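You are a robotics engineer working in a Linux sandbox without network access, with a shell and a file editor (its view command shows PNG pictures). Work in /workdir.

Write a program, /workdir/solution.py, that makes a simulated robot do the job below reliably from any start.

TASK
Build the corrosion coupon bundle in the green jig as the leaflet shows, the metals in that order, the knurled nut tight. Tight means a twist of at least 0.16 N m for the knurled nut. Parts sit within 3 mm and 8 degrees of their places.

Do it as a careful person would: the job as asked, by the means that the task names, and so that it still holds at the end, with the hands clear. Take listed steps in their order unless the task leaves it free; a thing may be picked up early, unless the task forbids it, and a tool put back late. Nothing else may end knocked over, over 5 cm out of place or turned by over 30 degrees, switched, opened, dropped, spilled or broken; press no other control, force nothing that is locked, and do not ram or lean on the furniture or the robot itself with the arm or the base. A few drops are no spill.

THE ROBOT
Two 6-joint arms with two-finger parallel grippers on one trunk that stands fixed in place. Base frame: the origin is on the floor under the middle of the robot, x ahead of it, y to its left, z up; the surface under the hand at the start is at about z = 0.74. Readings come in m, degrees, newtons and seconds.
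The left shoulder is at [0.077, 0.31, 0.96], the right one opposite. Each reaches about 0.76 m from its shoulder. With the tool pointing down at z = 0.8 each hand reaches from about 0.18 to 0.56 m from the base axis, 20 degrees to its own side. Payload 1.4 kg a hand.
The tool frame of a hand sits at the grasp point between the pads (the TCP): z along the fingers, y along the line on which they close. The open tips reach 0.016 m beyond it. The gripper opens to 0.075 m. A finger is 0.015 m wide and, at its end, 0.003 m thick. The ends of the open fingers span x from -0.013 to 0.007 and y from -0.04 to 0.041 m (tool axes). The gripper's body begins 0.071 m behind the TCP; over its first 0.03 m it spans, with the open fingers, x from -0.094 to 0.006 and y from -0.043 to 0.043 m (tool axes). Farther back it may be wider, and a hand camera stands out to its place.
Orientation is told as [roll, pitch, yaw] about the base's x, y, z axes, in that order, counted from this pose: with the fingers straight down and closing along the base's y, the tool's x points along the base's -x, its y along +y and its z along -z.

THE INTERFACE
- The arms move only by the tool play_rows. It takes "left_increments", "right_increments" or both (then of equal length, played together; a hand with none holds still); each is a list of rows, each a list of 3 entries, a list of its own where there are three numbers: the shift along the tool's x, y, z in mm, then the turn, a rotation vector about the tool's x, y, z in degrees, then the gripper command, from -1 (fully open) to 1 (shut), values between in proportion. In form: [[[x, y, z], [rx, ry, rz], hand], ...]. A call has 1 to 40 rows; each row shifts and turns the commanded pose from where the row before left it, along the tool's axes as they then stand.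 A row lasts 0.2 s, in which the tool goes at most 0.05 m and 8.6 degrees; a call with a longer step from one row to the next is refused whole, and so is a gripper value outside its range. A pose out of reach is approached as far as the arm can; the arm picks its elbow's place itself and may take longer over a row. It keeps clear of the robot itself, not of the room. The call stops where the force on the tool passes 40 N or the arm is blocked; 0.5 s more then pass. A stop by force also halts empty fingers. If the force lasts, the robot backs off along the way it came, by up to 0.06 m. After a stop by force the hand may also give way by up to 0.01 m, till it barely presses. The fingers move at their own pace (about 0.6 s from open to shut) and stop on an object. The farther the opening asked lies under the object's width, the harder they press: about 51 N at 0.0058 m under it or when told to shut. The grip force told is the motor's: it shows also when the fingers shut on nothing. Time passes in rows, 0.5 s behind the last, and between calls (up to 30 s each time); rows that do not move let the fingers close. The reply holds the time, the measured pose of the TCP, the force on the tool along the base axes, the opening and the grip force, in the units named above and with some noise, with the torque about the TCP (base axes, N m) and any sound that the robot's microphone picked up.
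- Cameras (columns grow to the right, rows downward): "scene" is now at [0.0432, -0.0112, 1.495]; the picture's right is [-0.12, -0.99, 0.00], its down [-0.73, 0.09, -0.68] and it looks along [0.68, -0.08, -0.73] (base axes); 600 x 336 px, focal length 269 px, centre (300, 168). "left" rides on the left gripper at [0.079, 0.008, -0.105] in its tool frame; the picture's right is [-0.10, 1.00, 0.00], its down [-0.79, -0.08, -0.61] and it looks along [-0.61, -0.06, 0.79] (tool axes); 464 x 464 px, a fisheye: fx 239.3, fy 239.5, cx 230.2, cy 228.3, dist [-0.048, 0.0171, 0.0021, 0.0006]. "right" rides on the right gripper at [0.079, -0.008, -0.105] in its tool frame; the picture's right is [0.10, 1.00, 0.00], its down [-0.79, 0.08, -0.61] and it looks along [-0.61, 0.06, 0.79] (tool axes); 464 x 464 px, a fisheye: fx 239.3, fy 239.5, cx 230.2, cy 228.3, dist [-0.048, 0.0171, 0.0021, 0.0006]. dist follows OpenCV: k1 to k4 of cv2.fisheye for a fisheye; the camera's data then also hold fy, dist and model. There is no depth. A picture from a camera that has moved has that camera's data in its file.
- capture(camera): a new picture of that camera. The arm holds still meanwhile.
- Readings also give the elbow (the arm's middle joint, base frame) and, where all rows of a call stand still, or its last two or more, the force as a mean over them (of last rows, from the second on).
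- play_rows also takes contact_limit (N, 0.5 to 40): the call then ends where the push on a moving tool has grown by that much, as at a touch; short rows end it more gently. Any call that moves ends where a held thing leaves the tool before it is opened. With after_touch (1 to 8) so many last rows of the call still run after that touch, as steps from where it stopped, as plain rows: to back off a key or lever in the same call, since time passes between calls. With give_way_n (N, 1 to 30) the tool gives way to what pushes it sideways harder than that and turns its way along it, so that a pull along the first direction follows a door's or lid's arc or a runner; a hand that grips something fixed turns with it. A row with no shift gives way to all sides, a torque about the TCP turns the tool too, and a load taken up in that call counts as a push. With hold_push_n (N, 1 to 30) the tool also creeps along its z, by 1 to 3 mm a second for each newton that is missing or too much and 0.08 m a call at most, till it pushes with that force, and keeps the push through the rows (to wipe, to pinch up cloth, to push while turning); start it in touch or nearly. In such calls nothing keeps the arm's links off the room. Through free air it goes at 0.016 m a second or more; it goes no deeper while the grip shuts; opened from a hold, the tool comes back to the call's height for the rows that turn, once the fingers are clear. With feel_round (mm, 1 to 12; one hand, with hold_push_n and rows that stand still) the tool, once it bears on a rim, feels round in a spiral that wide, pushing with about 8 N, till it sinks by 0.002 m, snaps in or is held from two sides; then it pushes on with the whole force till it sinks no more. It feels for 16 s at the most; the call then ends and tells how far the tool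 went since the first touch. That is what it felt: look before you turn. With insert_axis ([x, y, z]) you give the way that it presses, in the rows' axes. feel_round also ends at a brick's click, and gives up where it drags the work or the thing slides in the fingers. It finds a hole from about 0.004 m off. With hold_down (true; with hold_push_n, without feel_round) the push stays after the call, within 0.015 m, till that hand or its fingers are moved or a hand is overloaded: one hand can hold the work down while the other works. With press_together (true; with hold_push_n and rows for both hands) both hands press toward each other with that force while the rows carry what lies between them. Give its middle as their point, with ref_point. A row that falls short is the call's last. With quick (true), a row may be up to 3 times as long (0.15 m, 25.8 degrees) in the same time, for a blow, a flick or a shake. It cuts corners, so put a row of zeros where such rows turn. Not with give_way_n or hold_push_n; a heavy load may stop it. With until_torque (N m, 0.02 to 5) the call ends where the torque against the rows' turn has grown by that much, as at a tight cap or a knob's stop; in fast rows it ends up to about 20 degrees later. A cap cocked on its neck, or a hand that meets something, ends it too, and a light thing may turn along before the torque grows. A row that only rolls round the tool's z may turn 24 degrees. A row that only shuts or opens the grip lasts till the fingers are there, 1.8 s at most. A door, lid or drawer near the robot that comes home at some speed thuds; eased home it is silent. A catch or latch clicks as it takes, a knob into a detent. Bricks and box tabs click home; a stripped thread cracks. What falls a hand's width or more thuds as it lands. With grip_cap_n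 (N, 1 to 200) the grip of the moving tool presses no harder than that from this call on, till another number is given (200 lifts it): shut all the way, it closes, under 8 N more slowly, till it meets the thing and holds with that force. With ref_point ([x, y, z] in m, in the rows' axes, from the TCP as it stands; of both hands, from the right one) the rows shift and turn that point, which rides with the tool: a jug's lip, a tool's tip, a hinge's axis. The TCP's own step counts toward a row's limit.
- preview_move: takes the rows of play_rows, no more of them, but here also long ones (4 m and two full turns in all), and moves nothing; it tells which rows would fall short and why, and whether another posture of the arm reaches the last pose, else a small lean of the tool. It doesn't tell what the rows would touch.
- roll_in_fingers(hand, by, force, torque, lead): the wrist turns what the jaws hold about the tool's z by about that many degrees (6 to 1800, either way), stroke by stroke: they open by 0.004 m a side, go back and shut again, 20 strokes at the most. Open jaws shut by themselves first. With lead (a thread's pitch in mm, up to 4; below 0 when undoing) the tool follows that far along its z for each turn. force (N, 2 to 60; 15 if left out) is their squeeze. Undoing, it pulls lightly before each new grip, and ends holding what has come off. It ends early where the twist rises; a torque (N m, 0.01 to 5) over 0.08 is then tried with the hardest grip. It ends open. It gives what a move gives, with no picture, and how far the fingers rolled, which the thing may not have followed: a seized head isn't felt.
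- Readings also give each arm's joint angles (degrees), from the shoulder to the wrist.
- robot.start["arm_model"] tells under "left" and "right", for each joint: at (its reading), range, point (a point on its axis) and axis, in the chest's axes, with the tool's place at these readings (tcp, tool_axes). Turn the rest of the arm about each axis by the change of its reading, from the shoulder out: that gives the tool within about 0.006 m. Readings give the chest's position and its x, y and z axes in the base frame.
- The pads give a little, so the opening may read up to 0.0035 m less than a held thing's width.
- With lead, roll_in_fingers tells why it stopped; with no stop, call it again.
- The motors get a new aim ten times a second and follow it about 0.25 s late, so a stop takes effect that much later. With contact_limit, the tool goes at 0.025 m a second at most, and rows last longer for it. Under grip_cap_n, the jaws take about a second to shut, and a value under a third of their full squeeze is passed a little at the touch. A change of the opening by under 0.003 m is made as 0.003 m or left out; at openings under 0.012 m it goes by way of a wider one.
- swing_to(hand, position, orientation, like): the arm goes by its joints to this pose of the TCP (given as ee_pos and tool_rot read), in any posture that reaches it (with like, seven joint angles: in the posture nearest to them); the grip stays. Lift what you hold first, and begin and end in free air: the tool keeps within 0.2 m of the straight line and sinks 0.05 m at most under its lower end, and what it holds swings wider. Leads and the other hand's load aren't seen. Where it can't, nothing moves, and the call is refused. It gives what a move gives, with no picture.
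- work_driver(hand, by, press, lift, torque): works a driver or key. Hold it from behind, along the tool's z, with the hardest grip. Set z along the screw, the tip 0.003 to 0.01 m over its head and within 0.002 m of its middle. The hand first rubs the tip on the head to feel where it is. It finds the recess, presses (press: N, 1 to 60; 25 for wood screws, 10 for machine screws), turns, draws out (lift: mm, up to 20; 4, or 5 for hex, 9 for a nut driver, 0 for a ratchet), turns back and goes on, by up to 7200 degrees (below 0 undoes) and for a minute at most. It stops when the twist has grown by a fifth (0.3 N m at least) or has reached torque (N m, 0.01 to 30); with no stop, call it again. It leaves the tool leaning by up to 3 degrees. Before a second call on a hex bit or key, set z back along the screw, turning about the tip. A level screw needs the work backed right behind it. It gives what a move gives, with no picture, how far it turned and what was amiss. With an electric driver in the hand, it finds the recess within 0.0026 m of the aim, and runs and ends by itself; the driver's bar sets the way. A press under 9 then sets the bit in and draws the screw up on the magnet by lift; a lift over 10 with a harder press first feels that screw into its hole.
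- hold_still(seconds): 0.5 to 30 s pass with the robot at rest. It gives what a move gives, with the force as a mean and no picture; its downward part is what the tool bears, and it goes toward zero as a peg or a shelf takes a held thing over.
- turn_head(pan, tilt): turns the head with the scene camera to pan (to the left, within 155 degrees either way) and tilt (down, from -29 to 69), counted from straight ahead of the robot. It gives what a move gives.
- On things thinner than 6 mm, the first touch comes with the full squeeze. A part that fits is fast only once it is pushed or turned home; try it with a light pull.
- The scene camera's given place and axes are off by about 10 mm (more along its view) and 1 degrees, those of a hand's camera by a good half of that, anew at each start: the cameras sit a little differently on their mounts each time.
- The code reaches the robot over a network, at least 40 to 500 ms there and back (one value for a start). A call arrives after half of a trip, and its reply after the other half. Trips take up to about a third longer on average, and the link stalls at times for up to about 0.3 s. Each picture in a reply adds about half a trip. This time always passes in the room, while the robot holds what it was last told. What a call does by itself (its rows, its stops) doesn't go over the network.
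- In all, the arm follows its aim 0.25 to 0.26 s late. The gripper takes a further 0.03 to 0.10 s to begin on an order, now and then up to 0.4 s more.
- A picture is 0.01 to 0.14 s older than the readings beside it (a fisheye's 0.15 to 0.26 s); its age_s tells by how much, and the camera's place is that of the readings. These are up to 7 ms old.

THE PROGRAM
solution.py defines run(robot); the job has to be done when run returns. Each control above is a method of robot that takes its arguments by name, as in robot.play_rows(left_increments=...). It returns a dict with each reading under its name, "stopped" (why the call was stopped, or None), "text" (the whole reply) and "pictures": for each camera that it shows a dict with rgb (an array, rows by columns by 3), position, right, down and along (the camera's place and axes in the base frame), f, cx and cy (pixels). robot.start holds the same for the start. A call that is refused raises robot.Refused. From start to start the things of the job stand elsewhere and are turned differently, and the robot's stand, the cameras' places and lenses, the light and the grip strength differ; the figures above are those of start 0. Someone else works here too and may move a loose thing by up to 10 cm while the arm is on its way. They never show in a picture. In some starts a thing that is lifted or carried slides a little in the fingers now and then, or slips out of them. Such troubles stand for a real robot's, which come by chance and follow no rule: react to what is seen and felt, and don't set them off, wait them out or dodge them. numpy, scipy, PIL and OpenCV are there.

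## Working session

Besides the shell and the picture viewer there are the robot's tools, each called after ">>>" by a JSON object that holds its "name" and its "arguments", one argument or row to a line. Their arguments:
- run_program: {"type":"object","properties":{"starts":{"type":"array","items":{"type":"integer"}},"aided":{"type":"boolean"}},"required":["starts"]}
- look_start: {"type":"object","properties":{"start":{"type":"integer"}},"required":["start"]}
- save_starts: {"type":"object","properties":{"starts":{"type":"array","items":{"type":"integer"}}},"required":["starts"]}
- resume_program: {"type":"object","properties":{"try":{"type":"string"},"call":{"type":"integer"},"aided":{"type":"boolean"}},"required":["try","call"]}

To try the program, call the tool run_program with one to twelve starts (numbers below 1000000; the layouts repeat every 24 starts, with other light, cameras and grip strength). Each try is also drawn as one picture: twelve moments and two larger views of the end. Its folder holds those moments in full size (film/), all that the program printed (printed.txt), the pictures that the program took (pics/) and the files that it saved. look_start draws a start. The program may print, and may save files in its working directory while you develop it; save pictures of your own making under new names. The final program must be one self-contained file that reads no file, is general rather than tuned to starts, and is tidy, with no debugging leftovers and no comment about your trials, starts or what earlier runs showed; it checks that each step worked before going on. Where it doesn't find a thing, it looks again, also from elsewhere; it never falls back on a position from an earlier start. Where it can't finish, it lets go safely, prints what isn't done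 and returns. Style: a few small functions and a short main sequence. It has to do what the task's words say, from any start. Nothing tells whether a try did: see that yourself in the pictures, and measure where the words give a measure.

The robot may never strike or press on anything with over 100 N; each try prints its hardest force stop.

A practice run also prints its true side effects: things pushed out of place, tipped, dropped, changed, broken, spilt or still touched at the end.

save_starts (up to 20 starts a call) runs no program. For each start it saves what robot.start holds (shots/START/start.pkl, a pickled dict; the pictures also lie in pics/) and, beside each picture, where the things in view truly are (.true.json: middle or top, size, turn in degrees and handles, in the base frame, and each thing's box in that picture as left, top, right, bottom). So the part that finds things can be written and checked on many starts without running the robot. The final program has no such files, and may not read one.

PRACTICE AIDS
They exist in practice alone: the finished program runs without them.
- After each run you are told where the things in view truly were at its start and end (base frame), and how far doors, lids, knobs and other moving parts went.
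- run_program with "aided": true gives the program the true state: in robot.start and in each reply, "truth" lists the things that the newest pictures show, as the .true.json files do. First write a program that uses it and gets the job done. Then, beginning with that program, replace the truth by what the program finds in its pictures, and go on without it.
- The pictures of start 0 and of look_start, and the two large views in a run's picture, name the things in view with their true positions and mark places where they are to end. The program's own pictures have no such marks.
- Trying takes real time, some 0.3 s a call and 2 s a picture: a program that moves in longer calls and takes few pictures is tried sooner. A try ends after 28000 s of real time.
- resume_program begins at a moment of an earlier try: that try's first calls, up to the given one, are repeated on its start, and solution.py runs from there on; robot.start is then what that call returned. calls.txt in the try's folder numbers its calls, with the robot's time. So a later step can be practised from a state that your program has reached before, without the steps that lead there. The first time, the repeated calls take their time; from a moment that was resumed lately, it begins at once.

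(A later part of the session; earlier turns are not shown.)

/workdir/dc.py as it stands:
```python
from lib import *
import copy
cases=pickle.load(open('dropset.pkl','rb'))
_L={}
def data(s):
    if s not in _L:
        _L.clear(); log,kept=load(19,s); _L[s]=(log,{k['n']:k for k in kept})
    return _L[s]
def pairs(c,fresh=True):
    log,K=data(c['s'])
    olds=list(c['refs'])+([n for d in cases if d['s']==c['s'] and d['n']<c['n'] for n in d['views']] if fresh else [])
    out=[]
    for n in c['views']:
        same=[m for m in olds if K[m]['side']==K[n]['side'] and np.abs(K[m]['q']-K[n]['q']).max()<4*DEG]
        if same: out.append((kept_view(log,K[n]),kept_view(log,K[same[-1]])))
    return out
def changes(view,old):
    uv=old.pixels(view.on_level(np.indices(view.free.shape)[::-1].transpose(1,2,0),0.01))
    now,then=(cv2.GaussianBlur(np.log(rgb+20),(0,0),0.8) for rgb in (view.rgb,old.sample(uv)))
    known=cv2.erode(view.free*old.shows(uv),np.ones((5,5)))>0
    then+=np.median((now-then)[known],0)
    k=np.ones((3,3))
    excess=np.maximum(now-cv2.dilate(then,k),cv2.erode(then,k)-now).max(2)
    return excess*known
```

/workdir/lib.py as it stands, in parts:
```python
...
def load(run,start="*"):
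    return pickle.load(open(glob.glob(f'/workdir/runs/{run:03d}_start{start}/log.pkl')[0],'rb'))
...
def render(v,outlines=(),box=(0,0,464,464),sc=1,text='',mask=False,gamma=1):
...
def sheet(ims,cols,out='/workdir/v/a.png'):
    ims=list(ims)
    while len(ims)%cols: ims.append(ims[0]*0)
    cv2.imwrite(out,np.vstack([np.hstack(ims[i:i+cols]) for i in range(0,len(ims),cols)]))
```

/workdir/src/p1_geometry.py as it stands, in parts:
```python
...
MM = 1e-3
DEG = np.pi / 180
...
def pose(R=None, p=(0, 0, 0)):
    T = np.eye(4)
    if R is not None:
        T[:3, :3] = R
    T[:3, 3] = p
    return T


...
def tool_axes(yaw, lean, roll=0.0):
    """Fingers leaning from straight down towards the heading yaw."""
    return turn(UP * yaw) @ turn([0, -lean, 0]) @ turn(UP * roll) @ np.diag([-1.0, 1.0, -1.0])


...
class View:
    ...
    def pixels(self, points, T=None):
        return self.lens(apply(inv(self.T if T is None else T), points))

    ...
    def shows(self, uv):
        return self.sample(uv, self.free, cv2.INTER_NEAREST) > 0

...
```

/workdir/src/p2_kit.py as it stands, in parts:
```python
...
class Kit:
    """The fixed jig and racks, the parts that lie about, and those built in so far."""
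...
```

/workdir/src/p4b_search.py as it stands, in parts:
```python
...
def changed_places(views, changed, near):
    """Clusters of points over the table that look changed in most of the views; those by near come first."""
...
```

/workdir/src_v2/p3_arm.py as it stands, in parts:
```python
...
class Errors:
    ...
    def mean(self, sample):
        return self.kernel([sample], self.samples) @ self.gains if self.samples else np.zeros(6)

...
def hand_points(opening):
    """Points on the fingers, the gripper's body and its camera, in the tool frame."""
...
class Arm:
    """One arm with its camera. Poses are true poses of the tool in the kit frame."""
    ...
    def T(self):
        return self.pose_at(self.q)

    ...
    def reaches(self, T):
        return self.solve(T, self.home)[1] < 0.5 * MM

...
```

View /workdir/v/b.png

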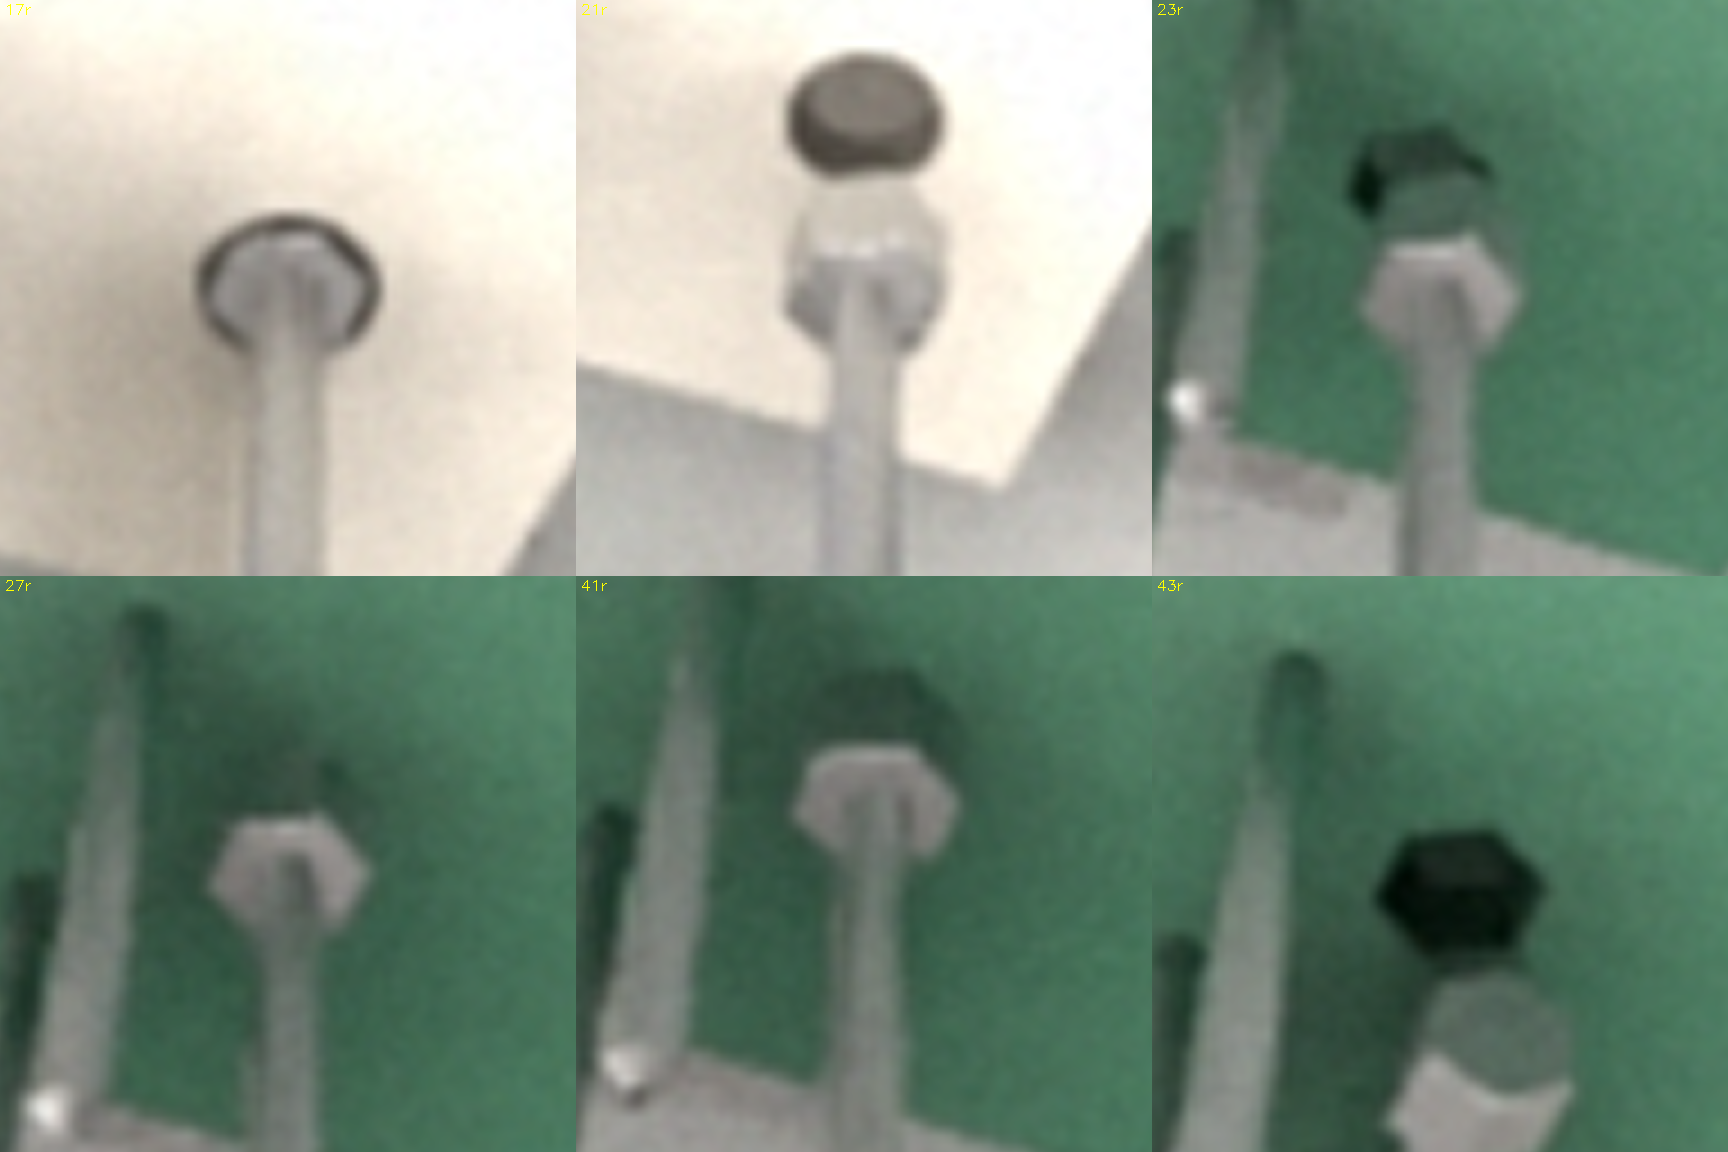

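View /workdir/v/a.png

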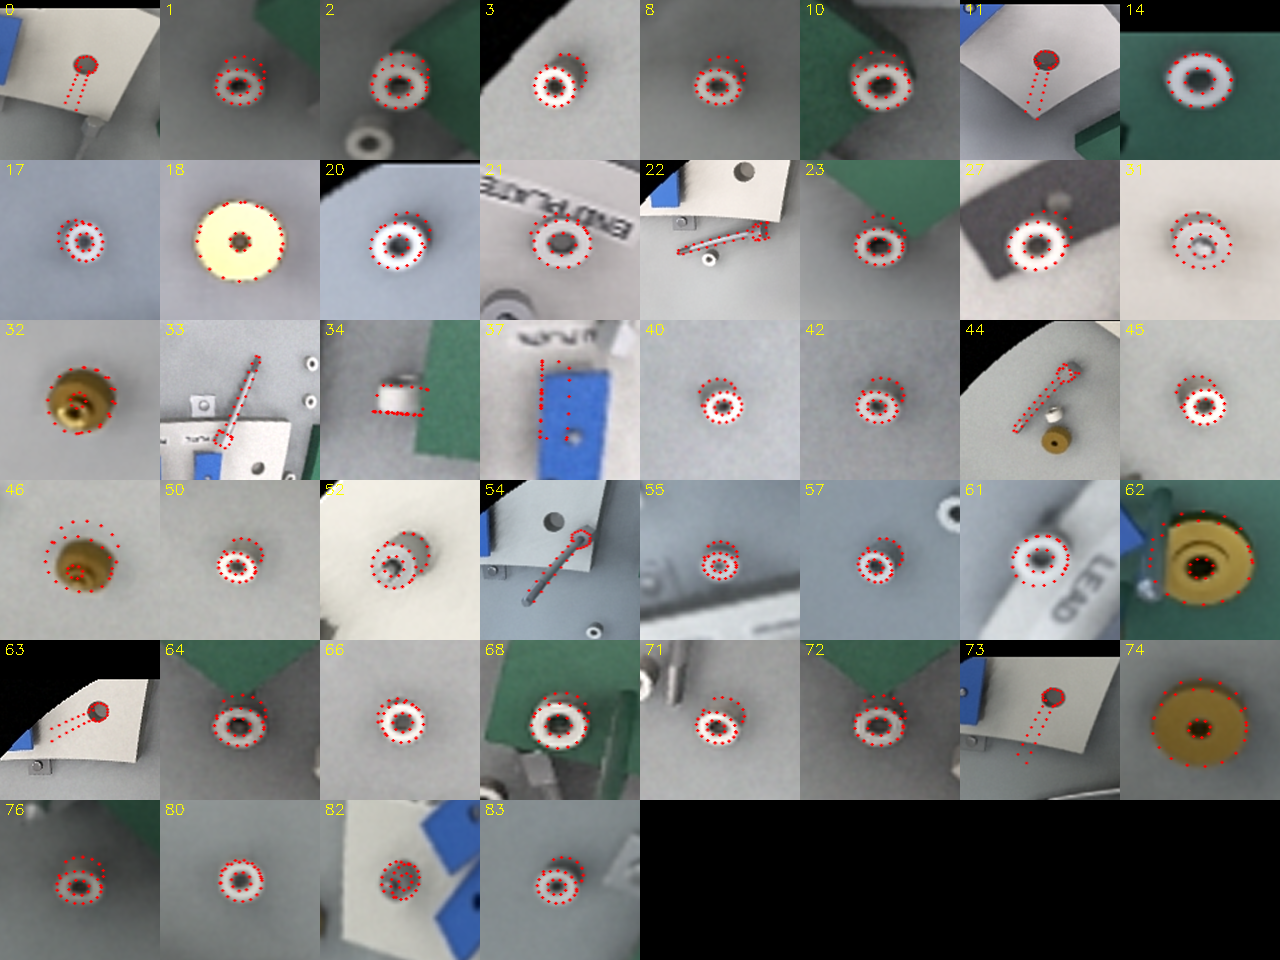

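```bash
cd /workdir && export OMP_NUM_THREADS=1 OPENBLAS_NUM_THREADS=1; cat > dv2.py <<'EOF'
from dc import *
import lib,sys
ims=[]
for i in [int(x) for x in sys.argv[1].split(',')]:
    c=cases[i]; ps=pairs(c); ch=[lib.changes(*p) for p in ps]
    cl=[cl.mean(0) for cl,_ in zip(changed_places([p[0] for p in ps],ch,c['where']*MM),range(5))]
    print(i,c['name'],c['where'],c['origin'],[x/MM for x in cl])
    for k in range(5):
        if k>=len(cl): ims.append(np.zeros((130,130,3),np.uint8)); continue
        vs=[v for v,_ in ps if v.shows(v.pixels(cl[k]))]
        if not vs: ims.append(np.zeros((130,130,3),np.uint8)); continue
        v=min(vs,key=lambda v:np.linalg.norm(v.T[:3,3]-cl[k])); u=np.round(v.pixels(cl[k]))
        ims.append(render(v,[],(u[0]-32.5,u[1]-32.5,u[0]+32.5,u[1]+32.5),2,f'{i}.{k}'))
sheet(ims,10)
EOF
python dv2.py 9,58,31,52,42,71,72,76,80,82 | sed 's/array//g; s/  */ /g'
```

```text
9 end plate [ -1.5 -18.6 151.3] [ 5.9 -184.5 23.6] [([ -7.3, -76.3, 14.5]), ([ 29.4, -111.4, 12.4]), ([ 32.8, -146. , 17.6]), ([ 59.3, -100.3, 6. ]), ([ 1.1, -168.3, 15.3])]
58 end plate [ 7.6 -41. 150.9] [ 6.2 -243.8 23.3] [([ 99.3, -26.3, 18.1]), ([157.1, 12.7, 15.8]), ([-16.6, -19.3, 39.1]), ([ 14.4, 102.1, 15.9]), ([ -4. , -239.3, 12.4])]
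31 spacer [ 21.8 -223.2 151.8] [ -9. -328.4 -0.1] [([ -14.2, -318.7, 16.4]), ([ 27.9, -85.7, 19.3]), ([ -13.2, -144.2, 78.1]), ([ 13. , -230.7, 9.5]), ([ -7.5, -249.7, 19.8])]
52 spacer [ -1. 372.2 154.5] [-48.4 438. 0.3] [([ -8.2, 439.8, 15. ]), ([-23.2, 357.4, 24.8]), ([-52.6, 439.2, 28.3]), ([ 9. , 279.9, 53.9]), ([ -1.7, 234.6, 35.6])]
42 spacer [ 96.4 87. 154.4] [129.9 74.2 0.3] [([128.9, 75.2, 8.9]), ([-6.1, 57. , 9.5]), ([ 1.4, 173.3, 39.5]), ([ -0.8, -24.9, 45.9]), ([ 1.4, 113.3, 30.5])]
71 spacer [120.8 17.6 155.1] [127. 16.4 0.3] [([114.2, 5. , 13.5]), ([48.2, 62.9, 13.3]), ([ 27.8, -49.7, 23.2]), ([-47.2, 4.3, 20.7]), ([ 53.1, -22.2, 21.7])]
72 spacer [ 29.8 -26.8 152.6] [ 70.1 -52.4 -0.3] [([-44. , 16.4, 9.4]), ([116. , -5. , 13.5]), ([ 5.2, -18.9, 46.4]), ([117. , 18.2, 14. ]), ([-85.6, -52.4, 44.5])]
76 spacer [ 19. -18.6 148.3] [ 157.8 -380.5 -0.3] [([ 45.8, -49.8, 16.4]), ([67.7, 32.9, 14. ]), ([28. , -7.7, 51.1]), ([102.3, 4.7, 5. ]), ([ 17.5, -60.3, 57.2])]
80 spacer [ -6.1 -1.9 146.3] [74.1 35.8 0.1] [([66.6, 38.1, 12.4]), ([ 48.4, 113.2, 18.2]), ([-92.5, -36.9, 8.9]), ([29.1, 69.4, 51.6]), ([ 53.1, -47.3, 10.5])]
82 spacer [ 70.6 -0. 161.9] [106. 7.2 -0.3] [([99.1, 5.4, 26. ]), ([ 49.4, 118.5, 13.5]), ([200. , 55.3, 11.7]), ([224.8, 60. , 2.5]), ([ -20.3, -188.3, 30.5])]
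```

View /workdir/v/a.png

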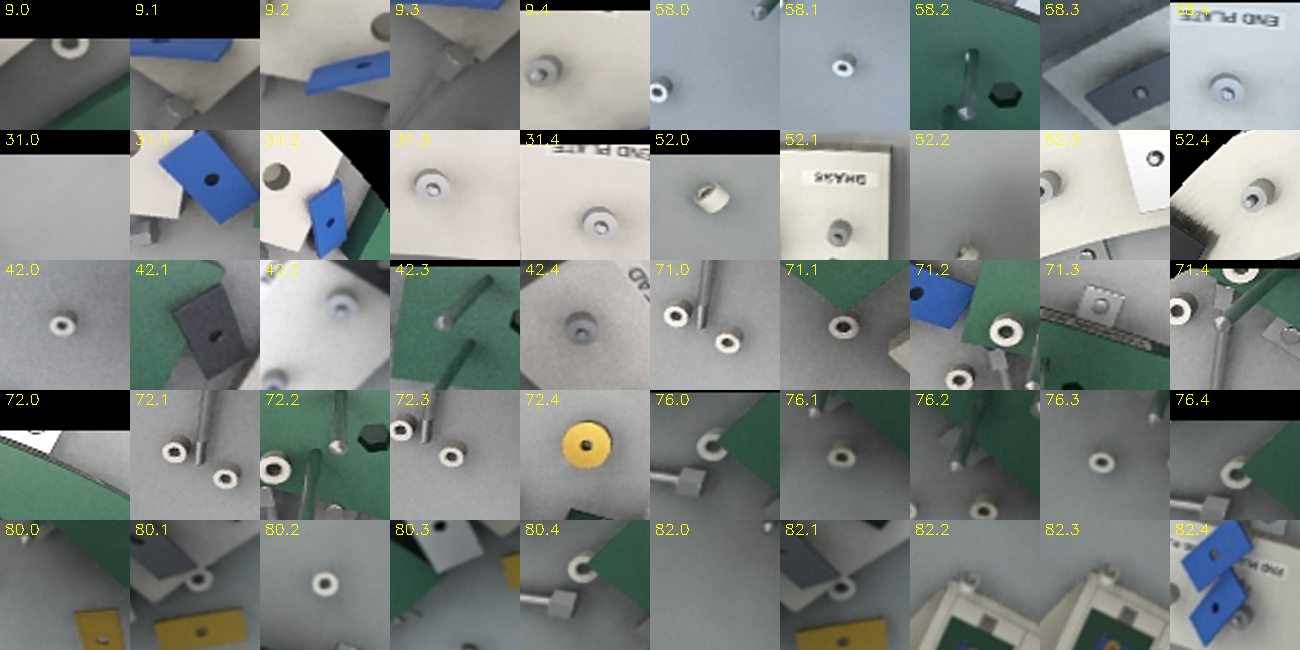

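```bash
cd /workdir && export OMP_NUM_THREADS=1; python - <<'EOF'
from lib import *
log,kept=load(19,25)
class R: start=log[0][2]
kit=Kit(); arm=Arm(R,'right',kit)
for z in (0.012,0.08):
  for (x,y) in ((0.33,0),(0.36,-0.06),(0.39,0),(0.36,0.09),(0.36,-0.2),(0.58,-0.1)):
    print('z',z,'at',x,y)
    s=''
    for yaw in (-90,-45,0,45,90,135,180):
        ok=[l for l in range(-48,73,6) if arm.reaches(pose(tool_axes(yaw*DEG,l*DEG),[x,y,z]))]
        s+=f'  {yaw}:'+(f'{ok[0]}..{ok[-1]}' if ok else '-')
    print(s)
p=hand_points(0.016)
print([(l,round(float((p@tool_axes(0,l*DEG).T)[np.linalg.norm(p,axis=1)>0.05,2].min()-(p@tool_axes(0,l*DEG).T)[np.linalg.norm(p,axis=1)<0.02,2].min())*1000)) for l in range(-48,73,6)])
EOF
```

```text
z 0.012 at 0.33 0
  -90:-  -45:-48..42  0:-24..72  45:-18..66  90:-24..72  135:-48..54  180:-
z 0.012 at 0.36 -0.06
  -90:-  -45:-48..60  0:-24..72  45:-18..60  90:-30..72  135:-48..42  180:-
z 0.012 at 0.39 0
  -90:-  -45:-48..54  0:-12..72  45:-6..66  90:-12..72  135:-48..48  180:-
z 0.012 at 0.36 0.09
  -90:-  -45:-48..36  0:0..72  45:6..72  90:6..72  135:-18..66  180:-
z 0.012 at 0.36 -0.2
  -90:-48..18  -45:-48..72  0:-36..42  45:-36..48  90:-48..66  135:-48..6  180:-
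z 0.012 at 0.58 -0.1
  -90:-48..-24  -45:36..72  0:24..72  45:24..72  90:42..72  135:-48..-18  180:-
z 0.08 at 0.33 0
  -90:-  -45:-48..42  0:-18..72  45:-12..72  90:-18..72  135:-48..54  180:-
z 0.08 at 0.36 -0.06
  -90:-  -45:-48..60  0:-18..72  45:-18..66  90:-24..72  135:-48..42  180:-
z 0.08 at 0.39 0
  -90:-  -45:-48..54  0:-6..72  45:0..72  90:-12..72  135:-48..48  180:-
z 0.08 at 0.36 0.09
  -90:-  -45:-48..30  0:6..72  45:6..72  90:6..72  135:-12..66  180:-
z 0.08 at 0.36 -0.2
  -90:-48..18  -45:-48..72  0:-30..48  45:-30..48  90:-48..66  135:-48..6  180:-
z 0.08 at 0.58 -0.1
  -90:-48..-30  -45:42..72  0:24..72  45:24..72  90:48..72  135:-48..-24  180:-
[(-48, -12), (-42, 1), (-36, 12), (-30, 18), (-24, 24), (-18, 29), (-12, 34), (-6, 39), (0, 43), (6, 48), (12, 53), (18, 55), (24, 53), (30, 49), (36, 35), (42, 21), (48, 6), (54, -9), (60, -24), (66, -39), (72, -53)]
```

```bash
cd /workdir && ls && wc -l src/*.py && cat src/p1_geometry.py src/p2_kit.py
```

```text
__pycache__
ba.pkl
ba.py
build.py
cam.py
dc.py
de.py
drops.py
dropset.pkl
dropset.py
dv.py
dv2.py
e1.py
e2.py
e3.py
ecommon.py
ex.py
fing.py
fing2.py
kin.py
lag.pkl
lagdata.py
leaf.py
lib.py
mk.py
mkres.py
mont.py
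n1.py
n2.py
n3.py
n4.py
ncommon.py
nonut.py
pics
reach.py
runs
shots
show.py
solution.py
src
src_v1
src_v2
st1.py
st2.py
start0
t1.py
t10.py
t11.py
t12.py
t2.py
t3.py
t4.py
t5.py
t6.py
t7.py
t8.py
t9.py
tr.py
und.py
v
zoom.py
  101 src/dev.py
  282 src/p1_geometry.py
   95 src/p2_kit.py
  326 src/p3_arm.py
  144 src/p4_parts.py
   68 src/p4b_search.py
  327 src/p5_task.py
  164 src/p6_nut.py
 1507 total
import cv2
import numpy as np
from scipy.linalg import block_diag
from scipy.ndimage import gaussian_filter1d
from scipy.spatial.transform import Rotation

MM = 1e-3
DEG = np.pi / 180
TABLE_Z = 0.74
UP = np.array([0.0, 0.0, 1.0])


class Trouble(Exception):
    """A step that cannot be finished."""


class Mislaid(Trouble):
    """A part is not where it was thought to be."""


# ---------------------------------------------------------------- geometry

def pose(R=None, p=(0, 0, 0)):
    T = np.eye(4)
    if R is not None:
        T[:3, :3] = R
    T[:3, 3] = p
    return T


def turn(vector):
    return cv2.Rodrigues(np.asarray(vector, float))[0]


def turn_of(R):
    return Rotation.from_matrix(R).as_rotvec()


def inv(T):
    return pose(T[:3, :3].T, -T[:3, :3].T @ T[:3, 3])


def apply(T, points):
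    return np.asarray(points, float) @ T[:3, :3].T + T[:3, 3]


def shifted(T, by):
    return pose(T[:3, :3], T[:3, 3] + by)


def nudged(T, x):
    """T shifted by x[:3] and turned about its own origin by x[3:6]."""
    return pose(turn(x[3:6]) @ T[:3, :3], T[:3, 3] + x[:3])


def gap(A, B):
    """The nudge that takes pose B to pose A."""
    return np.r_[A[:3, 3] - B[:3, 3], turn_of(A[:3, :3] @ B[:3, :3].T)]


def unit(v):
    return v / (np.linalg.norm(v, axis=-1, keepdims=True) + 1e-12)


def heading(angle):
    return np.array([np.cos(angle), np.sin(angle), 0.0])


def yaw_of(P):
    return np.arctan2(P[1, 0], P[0, 0])


def upright(place, yaw=0.0):
    return pose(turn(UP * yaw), place)


def wrap(angle, period=2 * np.pi):
    return (angle + period / 2) % period - period / 2


def tool_axes(yaw, lean, roll=0.0):
    """Fingers leaning from straight down towards the heading yaw."""
    return turn(UP * yaw) @ turn([0, -lean, 0]) @ turn(UP * roll) @ np.diag([-1.0, 1.0, -1.0])


# ---------------------------------------------------------------- pictures

class View:
    """A picture, its lens and the pose T of its camera."""

    def __init__(self, picture):
        self.rgb = np.asarray(picture["rgb"], np.float32)
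        axes = np.array([picture["right"], picture["down"], picture["along"]], float).T
        self.T = pose(Rotation.from_matrix(axes).as_matrix(), picture["position"])
        self.f = np.array([picture["f"], picture.get("fy", picture["f"])])
        self.c = np.array([picture["cx"], picture["cy"]])
        self.k = picture.get("dist")
        self.free = np.ones(self.rgb.shape[:2], np.uint8)
        if self.k is not None:
            v, u = np.indices(self.free.shape)
            self.free[np.hypot(u - self.c[0], v - self.c[1]) > 1.04 * self.f[0]] = 0
        self.free[:3] = self.free[-3:] = self.free[:, :3] = self.free[:, -3:] = 0

    def stretch(self, angle):
        a, k = angle * angle, self.k
        return 1 + a * (k[0] + a * (k[1] + a * (k[2] + a * k[3])))

    def lens(self, X):
        if self.k is None:
            return X[..., :2] / np.maximum(X[..., 2:], 1e-3) * self.f + self.c
        r = np.hypot(X[..., 0], X[..., 1]) + 1e-12
        angle = np.minimum(np.arctan2(r, X[..., 2]), 1.6)
        return X[..., :2] * (angle * self.stretch(angle) / r)[..., None] * self.f + self.c

    def pixels(self, points, T=None):
        return self.lens(apply(inv(self.T if T is None else T), points))

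    def rays(self, uv):
        m = (np.asarray(uv, float) - self.c) / self.f
        depth = np.ones(m.shape[:-1] + (1,))
        if self.k is not None:
            angle = radius = np.linalg.norm(m, axis=-1, keepdims=True) + 1e-12
            for _ in range(6):
                angle = radius / self.stretch(angle)
            m, depth = m * np.sin(angle) / radius, np.cos(angle)
        return unit(np.concatenate([m, depth], -1)) @ self.T[:3, :3].T

    def on_level(self, uv, z):
        rays = self.rays(uv)
        return self.T[:3, 3] + rays * (z - self.T[2, 3]) / np.minimum(rays[..., 2:], -1e-3)

    def sample(self, uv, image=None, how=cv2.INTER_LINEAR):
        image = self.rgb if image is None else image
        flat = np.asarray(uv, np.float32).reshape(-1, 2)
        padded = np.resize(flat, (len(flat) // 512 + 1, 512, 2))
        values = cv2.remap(image, padded, None, how).reshape((-1,) + image.shape[2:])
        return values[:len(flat)].reshape(np.shape(uv)[:-1] + image.shape[2:])

    def shows(self, uv):
        return self.sample(uv, self.free, cv2.INTER_NEAREST) > 0

    def hide(self, points, margin=3):
        """Leave out of use the part of the picture behind the hull of these points."""
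        hull = cv2.convexHull(np.round(self.pixels(points)).astype(np.int32))
        cv2.fillConvexPoly(self.free, hull, 0)
        cv2.polylines(self.free, [hull], True, 0, 2 * margin)


# An outline is an array of edge samples: a point and the edge's direction there.

def line(a, b, n, trim=0.06):
    a, b = np.asarray(a, float), np.asarray(b, float)
    points = a + np.linspace(trim, 1 - trim, n)[:, None] * (b - a)
    return np.stack([points, np.tile(unit(b - a), (n, 1))], 1)


def loop(corners, z, spacing):
    pairs = zip(corners, np.roll(corners, -1, 0))
    return np.vstack([line([*a, z], [*b, z], max(3, int(np.linalg.norm(b - a) / spacing)), 0.12 / max(1, np.linalg.norm(b - a) / 0.025))
                      for a, b in pairs])


def arc(centre, radius, n, middle=0.0, span=2 * np.pi):
    a = middle + span * ((np.arange(n) + 0.5) / n - 0.5)
    out = np.c_[np.cos(a), np.sin(a), 0 * a]
    return np.stack([np.asarray(centre) + radius * out, np.cross(UP, out)], 1)


def flanks(foot, top, radius, eye, n):
    """The two sides of a cylinder as seen from eye."""
    side = radius * unit(np.cross(np.subtract(top, foot), np.subtract(foot, eye)))
    return np.vstack([line(foot - side, top - side, n, 0), line(top + side, foot + side, n, 0)])


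def placed(T, outline):
    return np.stack([apply(T, outline[:, 0]), outline[:, 1] @ T[:3, :3].T], 1)


def rectangle(x0, x1, y0, y1):
    return np.array([(x0, y0), (x1, y0), (x1, y1), (x0, y1)], float)


def drawn(view, outline):
    """Pixels of an outline and the normals to it in the picture."""
    uv = view.pixels(outline[:, 0])
    along = unit(view.pixels(outline[:, 0] + 1e-4 * outline[:, 1]) - uv)
    return uv, np.c_[-along[:, 1], along[:, 0]]


def find_edges(view, uv, normals, reach):
    """Per sample: distance along the normal to the best edge, its strength, its step in brightness."""
    steps = np.arange(-reach - 2, reach + 2.01, 0.5)
    along = np.c_[normals[:, 1], -normals[:, 0]]
    spots = uv[:, None] + steps[:, None] * normals[:, None]
    profile = sum(view.sample(spots + k * along[:, None]) for k in (-0.8, 0, 0.8)) / 3
    slope = 2 * gaussian_filter1d(profile, 1.2, axis=1, order=1)
    size = np.linalg.norm(slope, axis=2)
    peak = np.zeros(size.shape)
    peak[:, 4:-4] = (size[:, 4:-4] >= size[:, 5:-3]) & (size[:, 4:-4] > size[:, 3:-5])
    peak *= size * np.exp(-0.5 * (steps / (0.7 * reach)) ** 2)
    rows, best = np.arange(len(uv)), np.clip(peak.argmax(1), 1, len(steps) - 2)
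    a, b, c = (size[rows, best + k] for k in (-1, 0, 1))
    distance = steps[best] + 0.25 * (a - c) / np.minimum(a - 2 * b + c, -1e-6)
    return distance, b * (peak[rows, best] > 0), slope[rows, best].sum(1) / (np.sqrt(3) * b + 1e-6)


def fit_edges(shots, spread, x=None, reaches=(4, 3, 2, 2), faint=4.0):
    """Fit parameters x (prior: 0 +- spread) so that outlines lie on the pictures' edges.

    shots: pairs of a view and a function from x to the outline in the view's frame.
    Returns x, its covariance and the share of the samples that lie on an edge.
    """
    n = len(spread)
    x = np.r_[np.zeros(n) if x is None else x, 0.0]
    spread = np.r_[spread, 0.15]
    for reach in reaches:
        rows, errors, weights = [], [], []
        for view, outline_of in shots:
            uv, normals = drawn(view, outline_of(x[:n]))
            seen = view.shows(uv)
            if not seen.any():
                continue
            uv, normals = uv[seen], normals[seen]
            distance, strength, step = find_edges(view, uv, normals, reach)
            moves = [((view.pixels(outline_of(x[:n] + d)[seen, 0]) - uv) * normals).sum(1) / 1e-3
                     for d in np.diag(spread[:n]) * 1e-3]
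            rows.append(np.array(moves + [step * spread[n]]).T)
            errors.append(distance - step * x[n])
            weights.append(strength ** 2 / (strength ** 2 + (2 * faint) ** 2) * (strength > faint))
        if not rows:
            return x[:n], np.diag(spread[:n] ** 2), 0.0
        J, error, weight = np.vstack(rows), np.concatenate(errors), np.concatenate(weights)
        dx = np.zeros(n + 1)
        for width in reach * np.array([0.6, 0.4, 0.3, 0.2, 0.2]):
            w = weight / (1 + ((error - J @ dx) / width) ** 2) ** 2 / 0.4 ** 2
            H = J.T @ (J * w[:, None]) + np.eye(n + 1)
            dx = np.linalg.solve(H, J.T @ (w * error) - x / spread)
        x = x + dx * spread
    share = np.mean((np.abs(error - J @ dx) < 0.7) & (weight > 0))
    return x[:n], (np.linalg.inv(H) * np.outer(spread, spread))[:n, :n], share


def edge_maps(view, blur, where=1):
    """For eight directions of the normal, how much of an edge lies near each pixel."""
    smooth = cv2.GaussianBlur(view.rgb, (0, 0), 0.8)
    gx, gy = cv2.Sobel(smooth, cv2.CV_32F, 1, 0), cv2.Sobel(smooth, cv2.CV_32F, 0, 1)
    maps = []
    for a in np.arange(8) * np.pi / 8:
        c, s = np.float32(np.cos(a)), np.float32(np.sin(a))
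        m = np.linalg.norm(gx * c + gy * s, axis=2) - 1.5 * np.linalg.norm(gy * c - gx * s, axis=2)
        m = np.clip(m / 80, 0, 1) * view.free * where
        maps.append(cv2.GaussianBlur(m, (0, 0), blur) - cv2.GaussianBlur(m, (0, 0), 4 * blur))
    return np.array(maps)


def on_edges(view, maps, outline, pivot, nudges):
    """How well an outline lies on the edge maps after each of these nudges about a pivot."""
    normals = drawn(view, outline)[1]
    bins = np.round(np.arctan2(normals[:, 1], normals[:, 0]) / (np.pi / 8)).astype(int) % 8
    turns = Rotation.from_rotvec(-nudges[:, 3:]).as_matrix()
    uv = view.pixels((outline[:, 0] - pivot) @ turns + (pivot + nudges[:, :3])[:, None])
    uv = np.clip(np.round(uv).astype(int), 0, np.array(view.free.shape[::-1]) - 1)
    return maps[bins, uv[..., 1], uv[..., 0]].mean(1)


def search_pose(view, outline, spread, blurs=(4.0, 2.0, 1.0)):
    """The nudge of the camera, within about spread, that best lays an outline on the picture."""
    outline = outline[view.shows(view.pixels(outline[:, 0]))]
    if len(outline) < 10:
        return np.zeros(6)
    outline = outline[::max(1, len(outline) // 150)]
    random, best = np.random.default_rng(0), np.zeros((1, 6))
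    for level, blur in enumerate(blurs):
        maps = edge_maps(view, blur)
        for step in range(3):
            first = level == step == 0
            width = 1.0 if first else 0.35 * 0.72 ** (3 * level + step)
            tries = best[random.integers(len(best), size=3000 if first else 700)]
            tries = np.vstack([best, tries + random.normal(size=tries.shape) * spread * width])
            score = on_edges(view, maps, outline, view.T[:3, 3], -tries) * (1 - 0.004 * ((tries / spread) ** 2).sum(1))
            best = tries[np.argsort(-score)[:24 if level == 0 else 8]]
    return best[0]


# ---------------------------------------------------------------- the kit
# Kit frame: the origin is on the table under the jig's pocket, x away from the robot, y to its left.

JIG = rectangle(-40, 40, -55, 55) * MM
JIG_TOP = 20 * MM
RACKS = [rectangle(-45.7, 45.5, 89, 381) * MM, rectangle(-45.7, 45.5, -277, -93) * MM]
RACK_TOP = 14 * MM
PINS = np.array([[-16, -20.7, 0], [16, -20.7, 0]]) * MM
PIN_TOP = 90 * MM
POCKET = np.array([heading(k * np.pi / 3)[:2] for k in range(6)]) * 7.85 * MM
PLATE = rectangle(-12.7, 12.7, -25.5, 25.5) * MM
COUPON_PEGS = [np.array([6, 119 + 58 * k, 24]) * MM for k in range(5)]
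END_PLATE_PEGS = [np.array([6, -185 - 58 * k, 24]) * MM for k in range(2)]
ROD_STAND = np.array([6, -125, 3]) * MM
POCKET_FLOOR = 8 * MM
ROD_TOP = 102 * MM
THREAD_START = 95.5 * MM
NUT_SEAT = 90.5 * MM


def box(corners, top, bottom=0.0):
    return [[*corners.min(0)[:2], bottom], [*corners.max(0)[:2], top]]


class Kit:
    """The fixed jig and racks, the parts that lie about, and those built in so far."""

    def __init__(self):
        self.loose, self.built = [], []
        self.pegs = COUPON_PEGS + END_PLATE_PEGS

    def covers(self, place):
        """Whether this place of the table lies under the jig, a rack or one of their screw tabs."""
        for corners in [JIG] + RACKS:
            x, y = np.abs(place[:2] - corners.mean(0)) - np.ptp(corners, axis=0) / 2
            if max(x, y) < 2 * MM or (x < 20 * MM and abs(place[1] - corners[:, 1].mean()) < 10 * MM):
                return True
        return False

    def clearance(self, points, but=()):
        """The least distance of the points from anything on the table, below 0 if inside."""
        square = rectangle(-1, 1, -1, 1) * MM
        boxes = [box(JIG, JIG_TOP)] + [box(rack, RACK_TOP) for rack in RACKS]
        boxes += [box(square * [62, 9] + [0, corners[:, 1].mean()], 4 * MM) for corners in [JIG] + RACKS]
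        boxes += [box(square * 2.3 + pin[:2], PIN_TOP) for pin in PINS]
        boxes += [box(square * [20, 8] + peg[:2], peg[2] - 4 * MM) for peg in COUPON_PEGS + END_PLATE_PEGS]
        hulls = [apply(part.P, part.hull()) for part in self.loose + self.built if part not in but]
        boxes = np.array(boxes + [box(hull, hull[:, 2].max(), hull[:, 2].min()) for hull in hulls])
        outside = np.maximum(boxes[:, :1] - points, points - boxes[:, 1:])
        return (np.linalg.norm(np.maximum(outside, 0), axis=2) + np.minimum(outside.max(2), 0)).min()

    def in_sight(self, part, eye):
        """Whether nothing on the table stands between the eye and the top of a part."""
        alike = [other for other in self.loose if np.linalg.norm((other.P - part.P)[:3, 3]) < 10 * MM]
        return self.clearance(np.linspace(apply(part.P, UP * part.height), eye, 60)[1:], alike) > 1.5 * MM

    def outline(self, eye):
        edges = [loop(JIG, JIG_TOP, 4 * MM)] + [loop(rack, RACK_TOP, 7 * MM) for rack in RACKS]
        edges += [flanks(pin + UP * 0.028, pin + UP * 0.084, 2.5 * MM, eye, 10) for pin in PINS]
        edges += [loop(PLATE[:, ::-1] + peg[:2], peg[2] + 3 * MM, 6 * MM) for peg in self.pegs]
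        for side in (-1, 1):
            if side * eye[1] > 0.085:
                edges.append(line([-0.04, side * 0.055, 0], [0.04, side * 0.055, 0], 12))
        outline = np.vstack(edges)
        return outline[np.linalg.norm(outline[:, 0] - eye, axis=1) < max(0.33, 2 * eye[2])]


def green_spots(view):
    """Centres of green patches, the largest first, each with its area in pixels."""
    rgb = cv2.GaussianBlur(view.rgb, (0, 0), 1)
    rgb = rgb / np.median(rgb[rgb.max(2) > 70], axis=0)
    green = (rgb[..., 1] > 1.5 * rgb[..., 0]) & (rgb[..., 1] > 1.12 * rgb[..., 2]) & (rgb[..., 1] > 0.25)
    green = cv2.morphologyEx(green.astype(np.uint8) * view.free, cv2.MORPH_CLOSE, np.ones((3, 3)))
    _, _, stats, centres = cv2.connectedComponentsWithStats(green)
    return [(centres[k], stats[k, 4]) for k in 1 + np.argsort(-stats[1:, 4])]


def kit_in_scene(view, kit):
    """The kit's pose in the frame of the view, or None."""
    def outline_at(x):
        return placed(pose(turn(UP * x[2]), [x[0], x[1], 0]), outline)

    outline = kit.outline(np.array([-0.45, 0, 0.75]))
    maps = edge_maps(view, 1.0).max(0)
    best = (0.3, None)
    for centre, area in green_spots(view)[:3]:
        spot = view.on_level(centre, JIG_TOP)
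        tries = [np.array([spot[0] + dx, spot[1], yaw * DEG]) for dx in (-0.004, 0, 0.004, 0.008) for yaw in range(-180, 180)]
        first = max(tries, key=lambda x: view.sample(view.pixels(outline_at(x)[:, 0]), maps).mean())
        x, _, share = fit_edges([(view, lambda x: outline_at(first + x))], [0.01, 0.01, 0.05], reaches=(3, 2, 2))
        if area > 100 and share > best[0]:
            best = (share, first + x)
    return None if best[1] is None else pose(turn(UP * best[1][2]), [*best[1][:2], 0])
```

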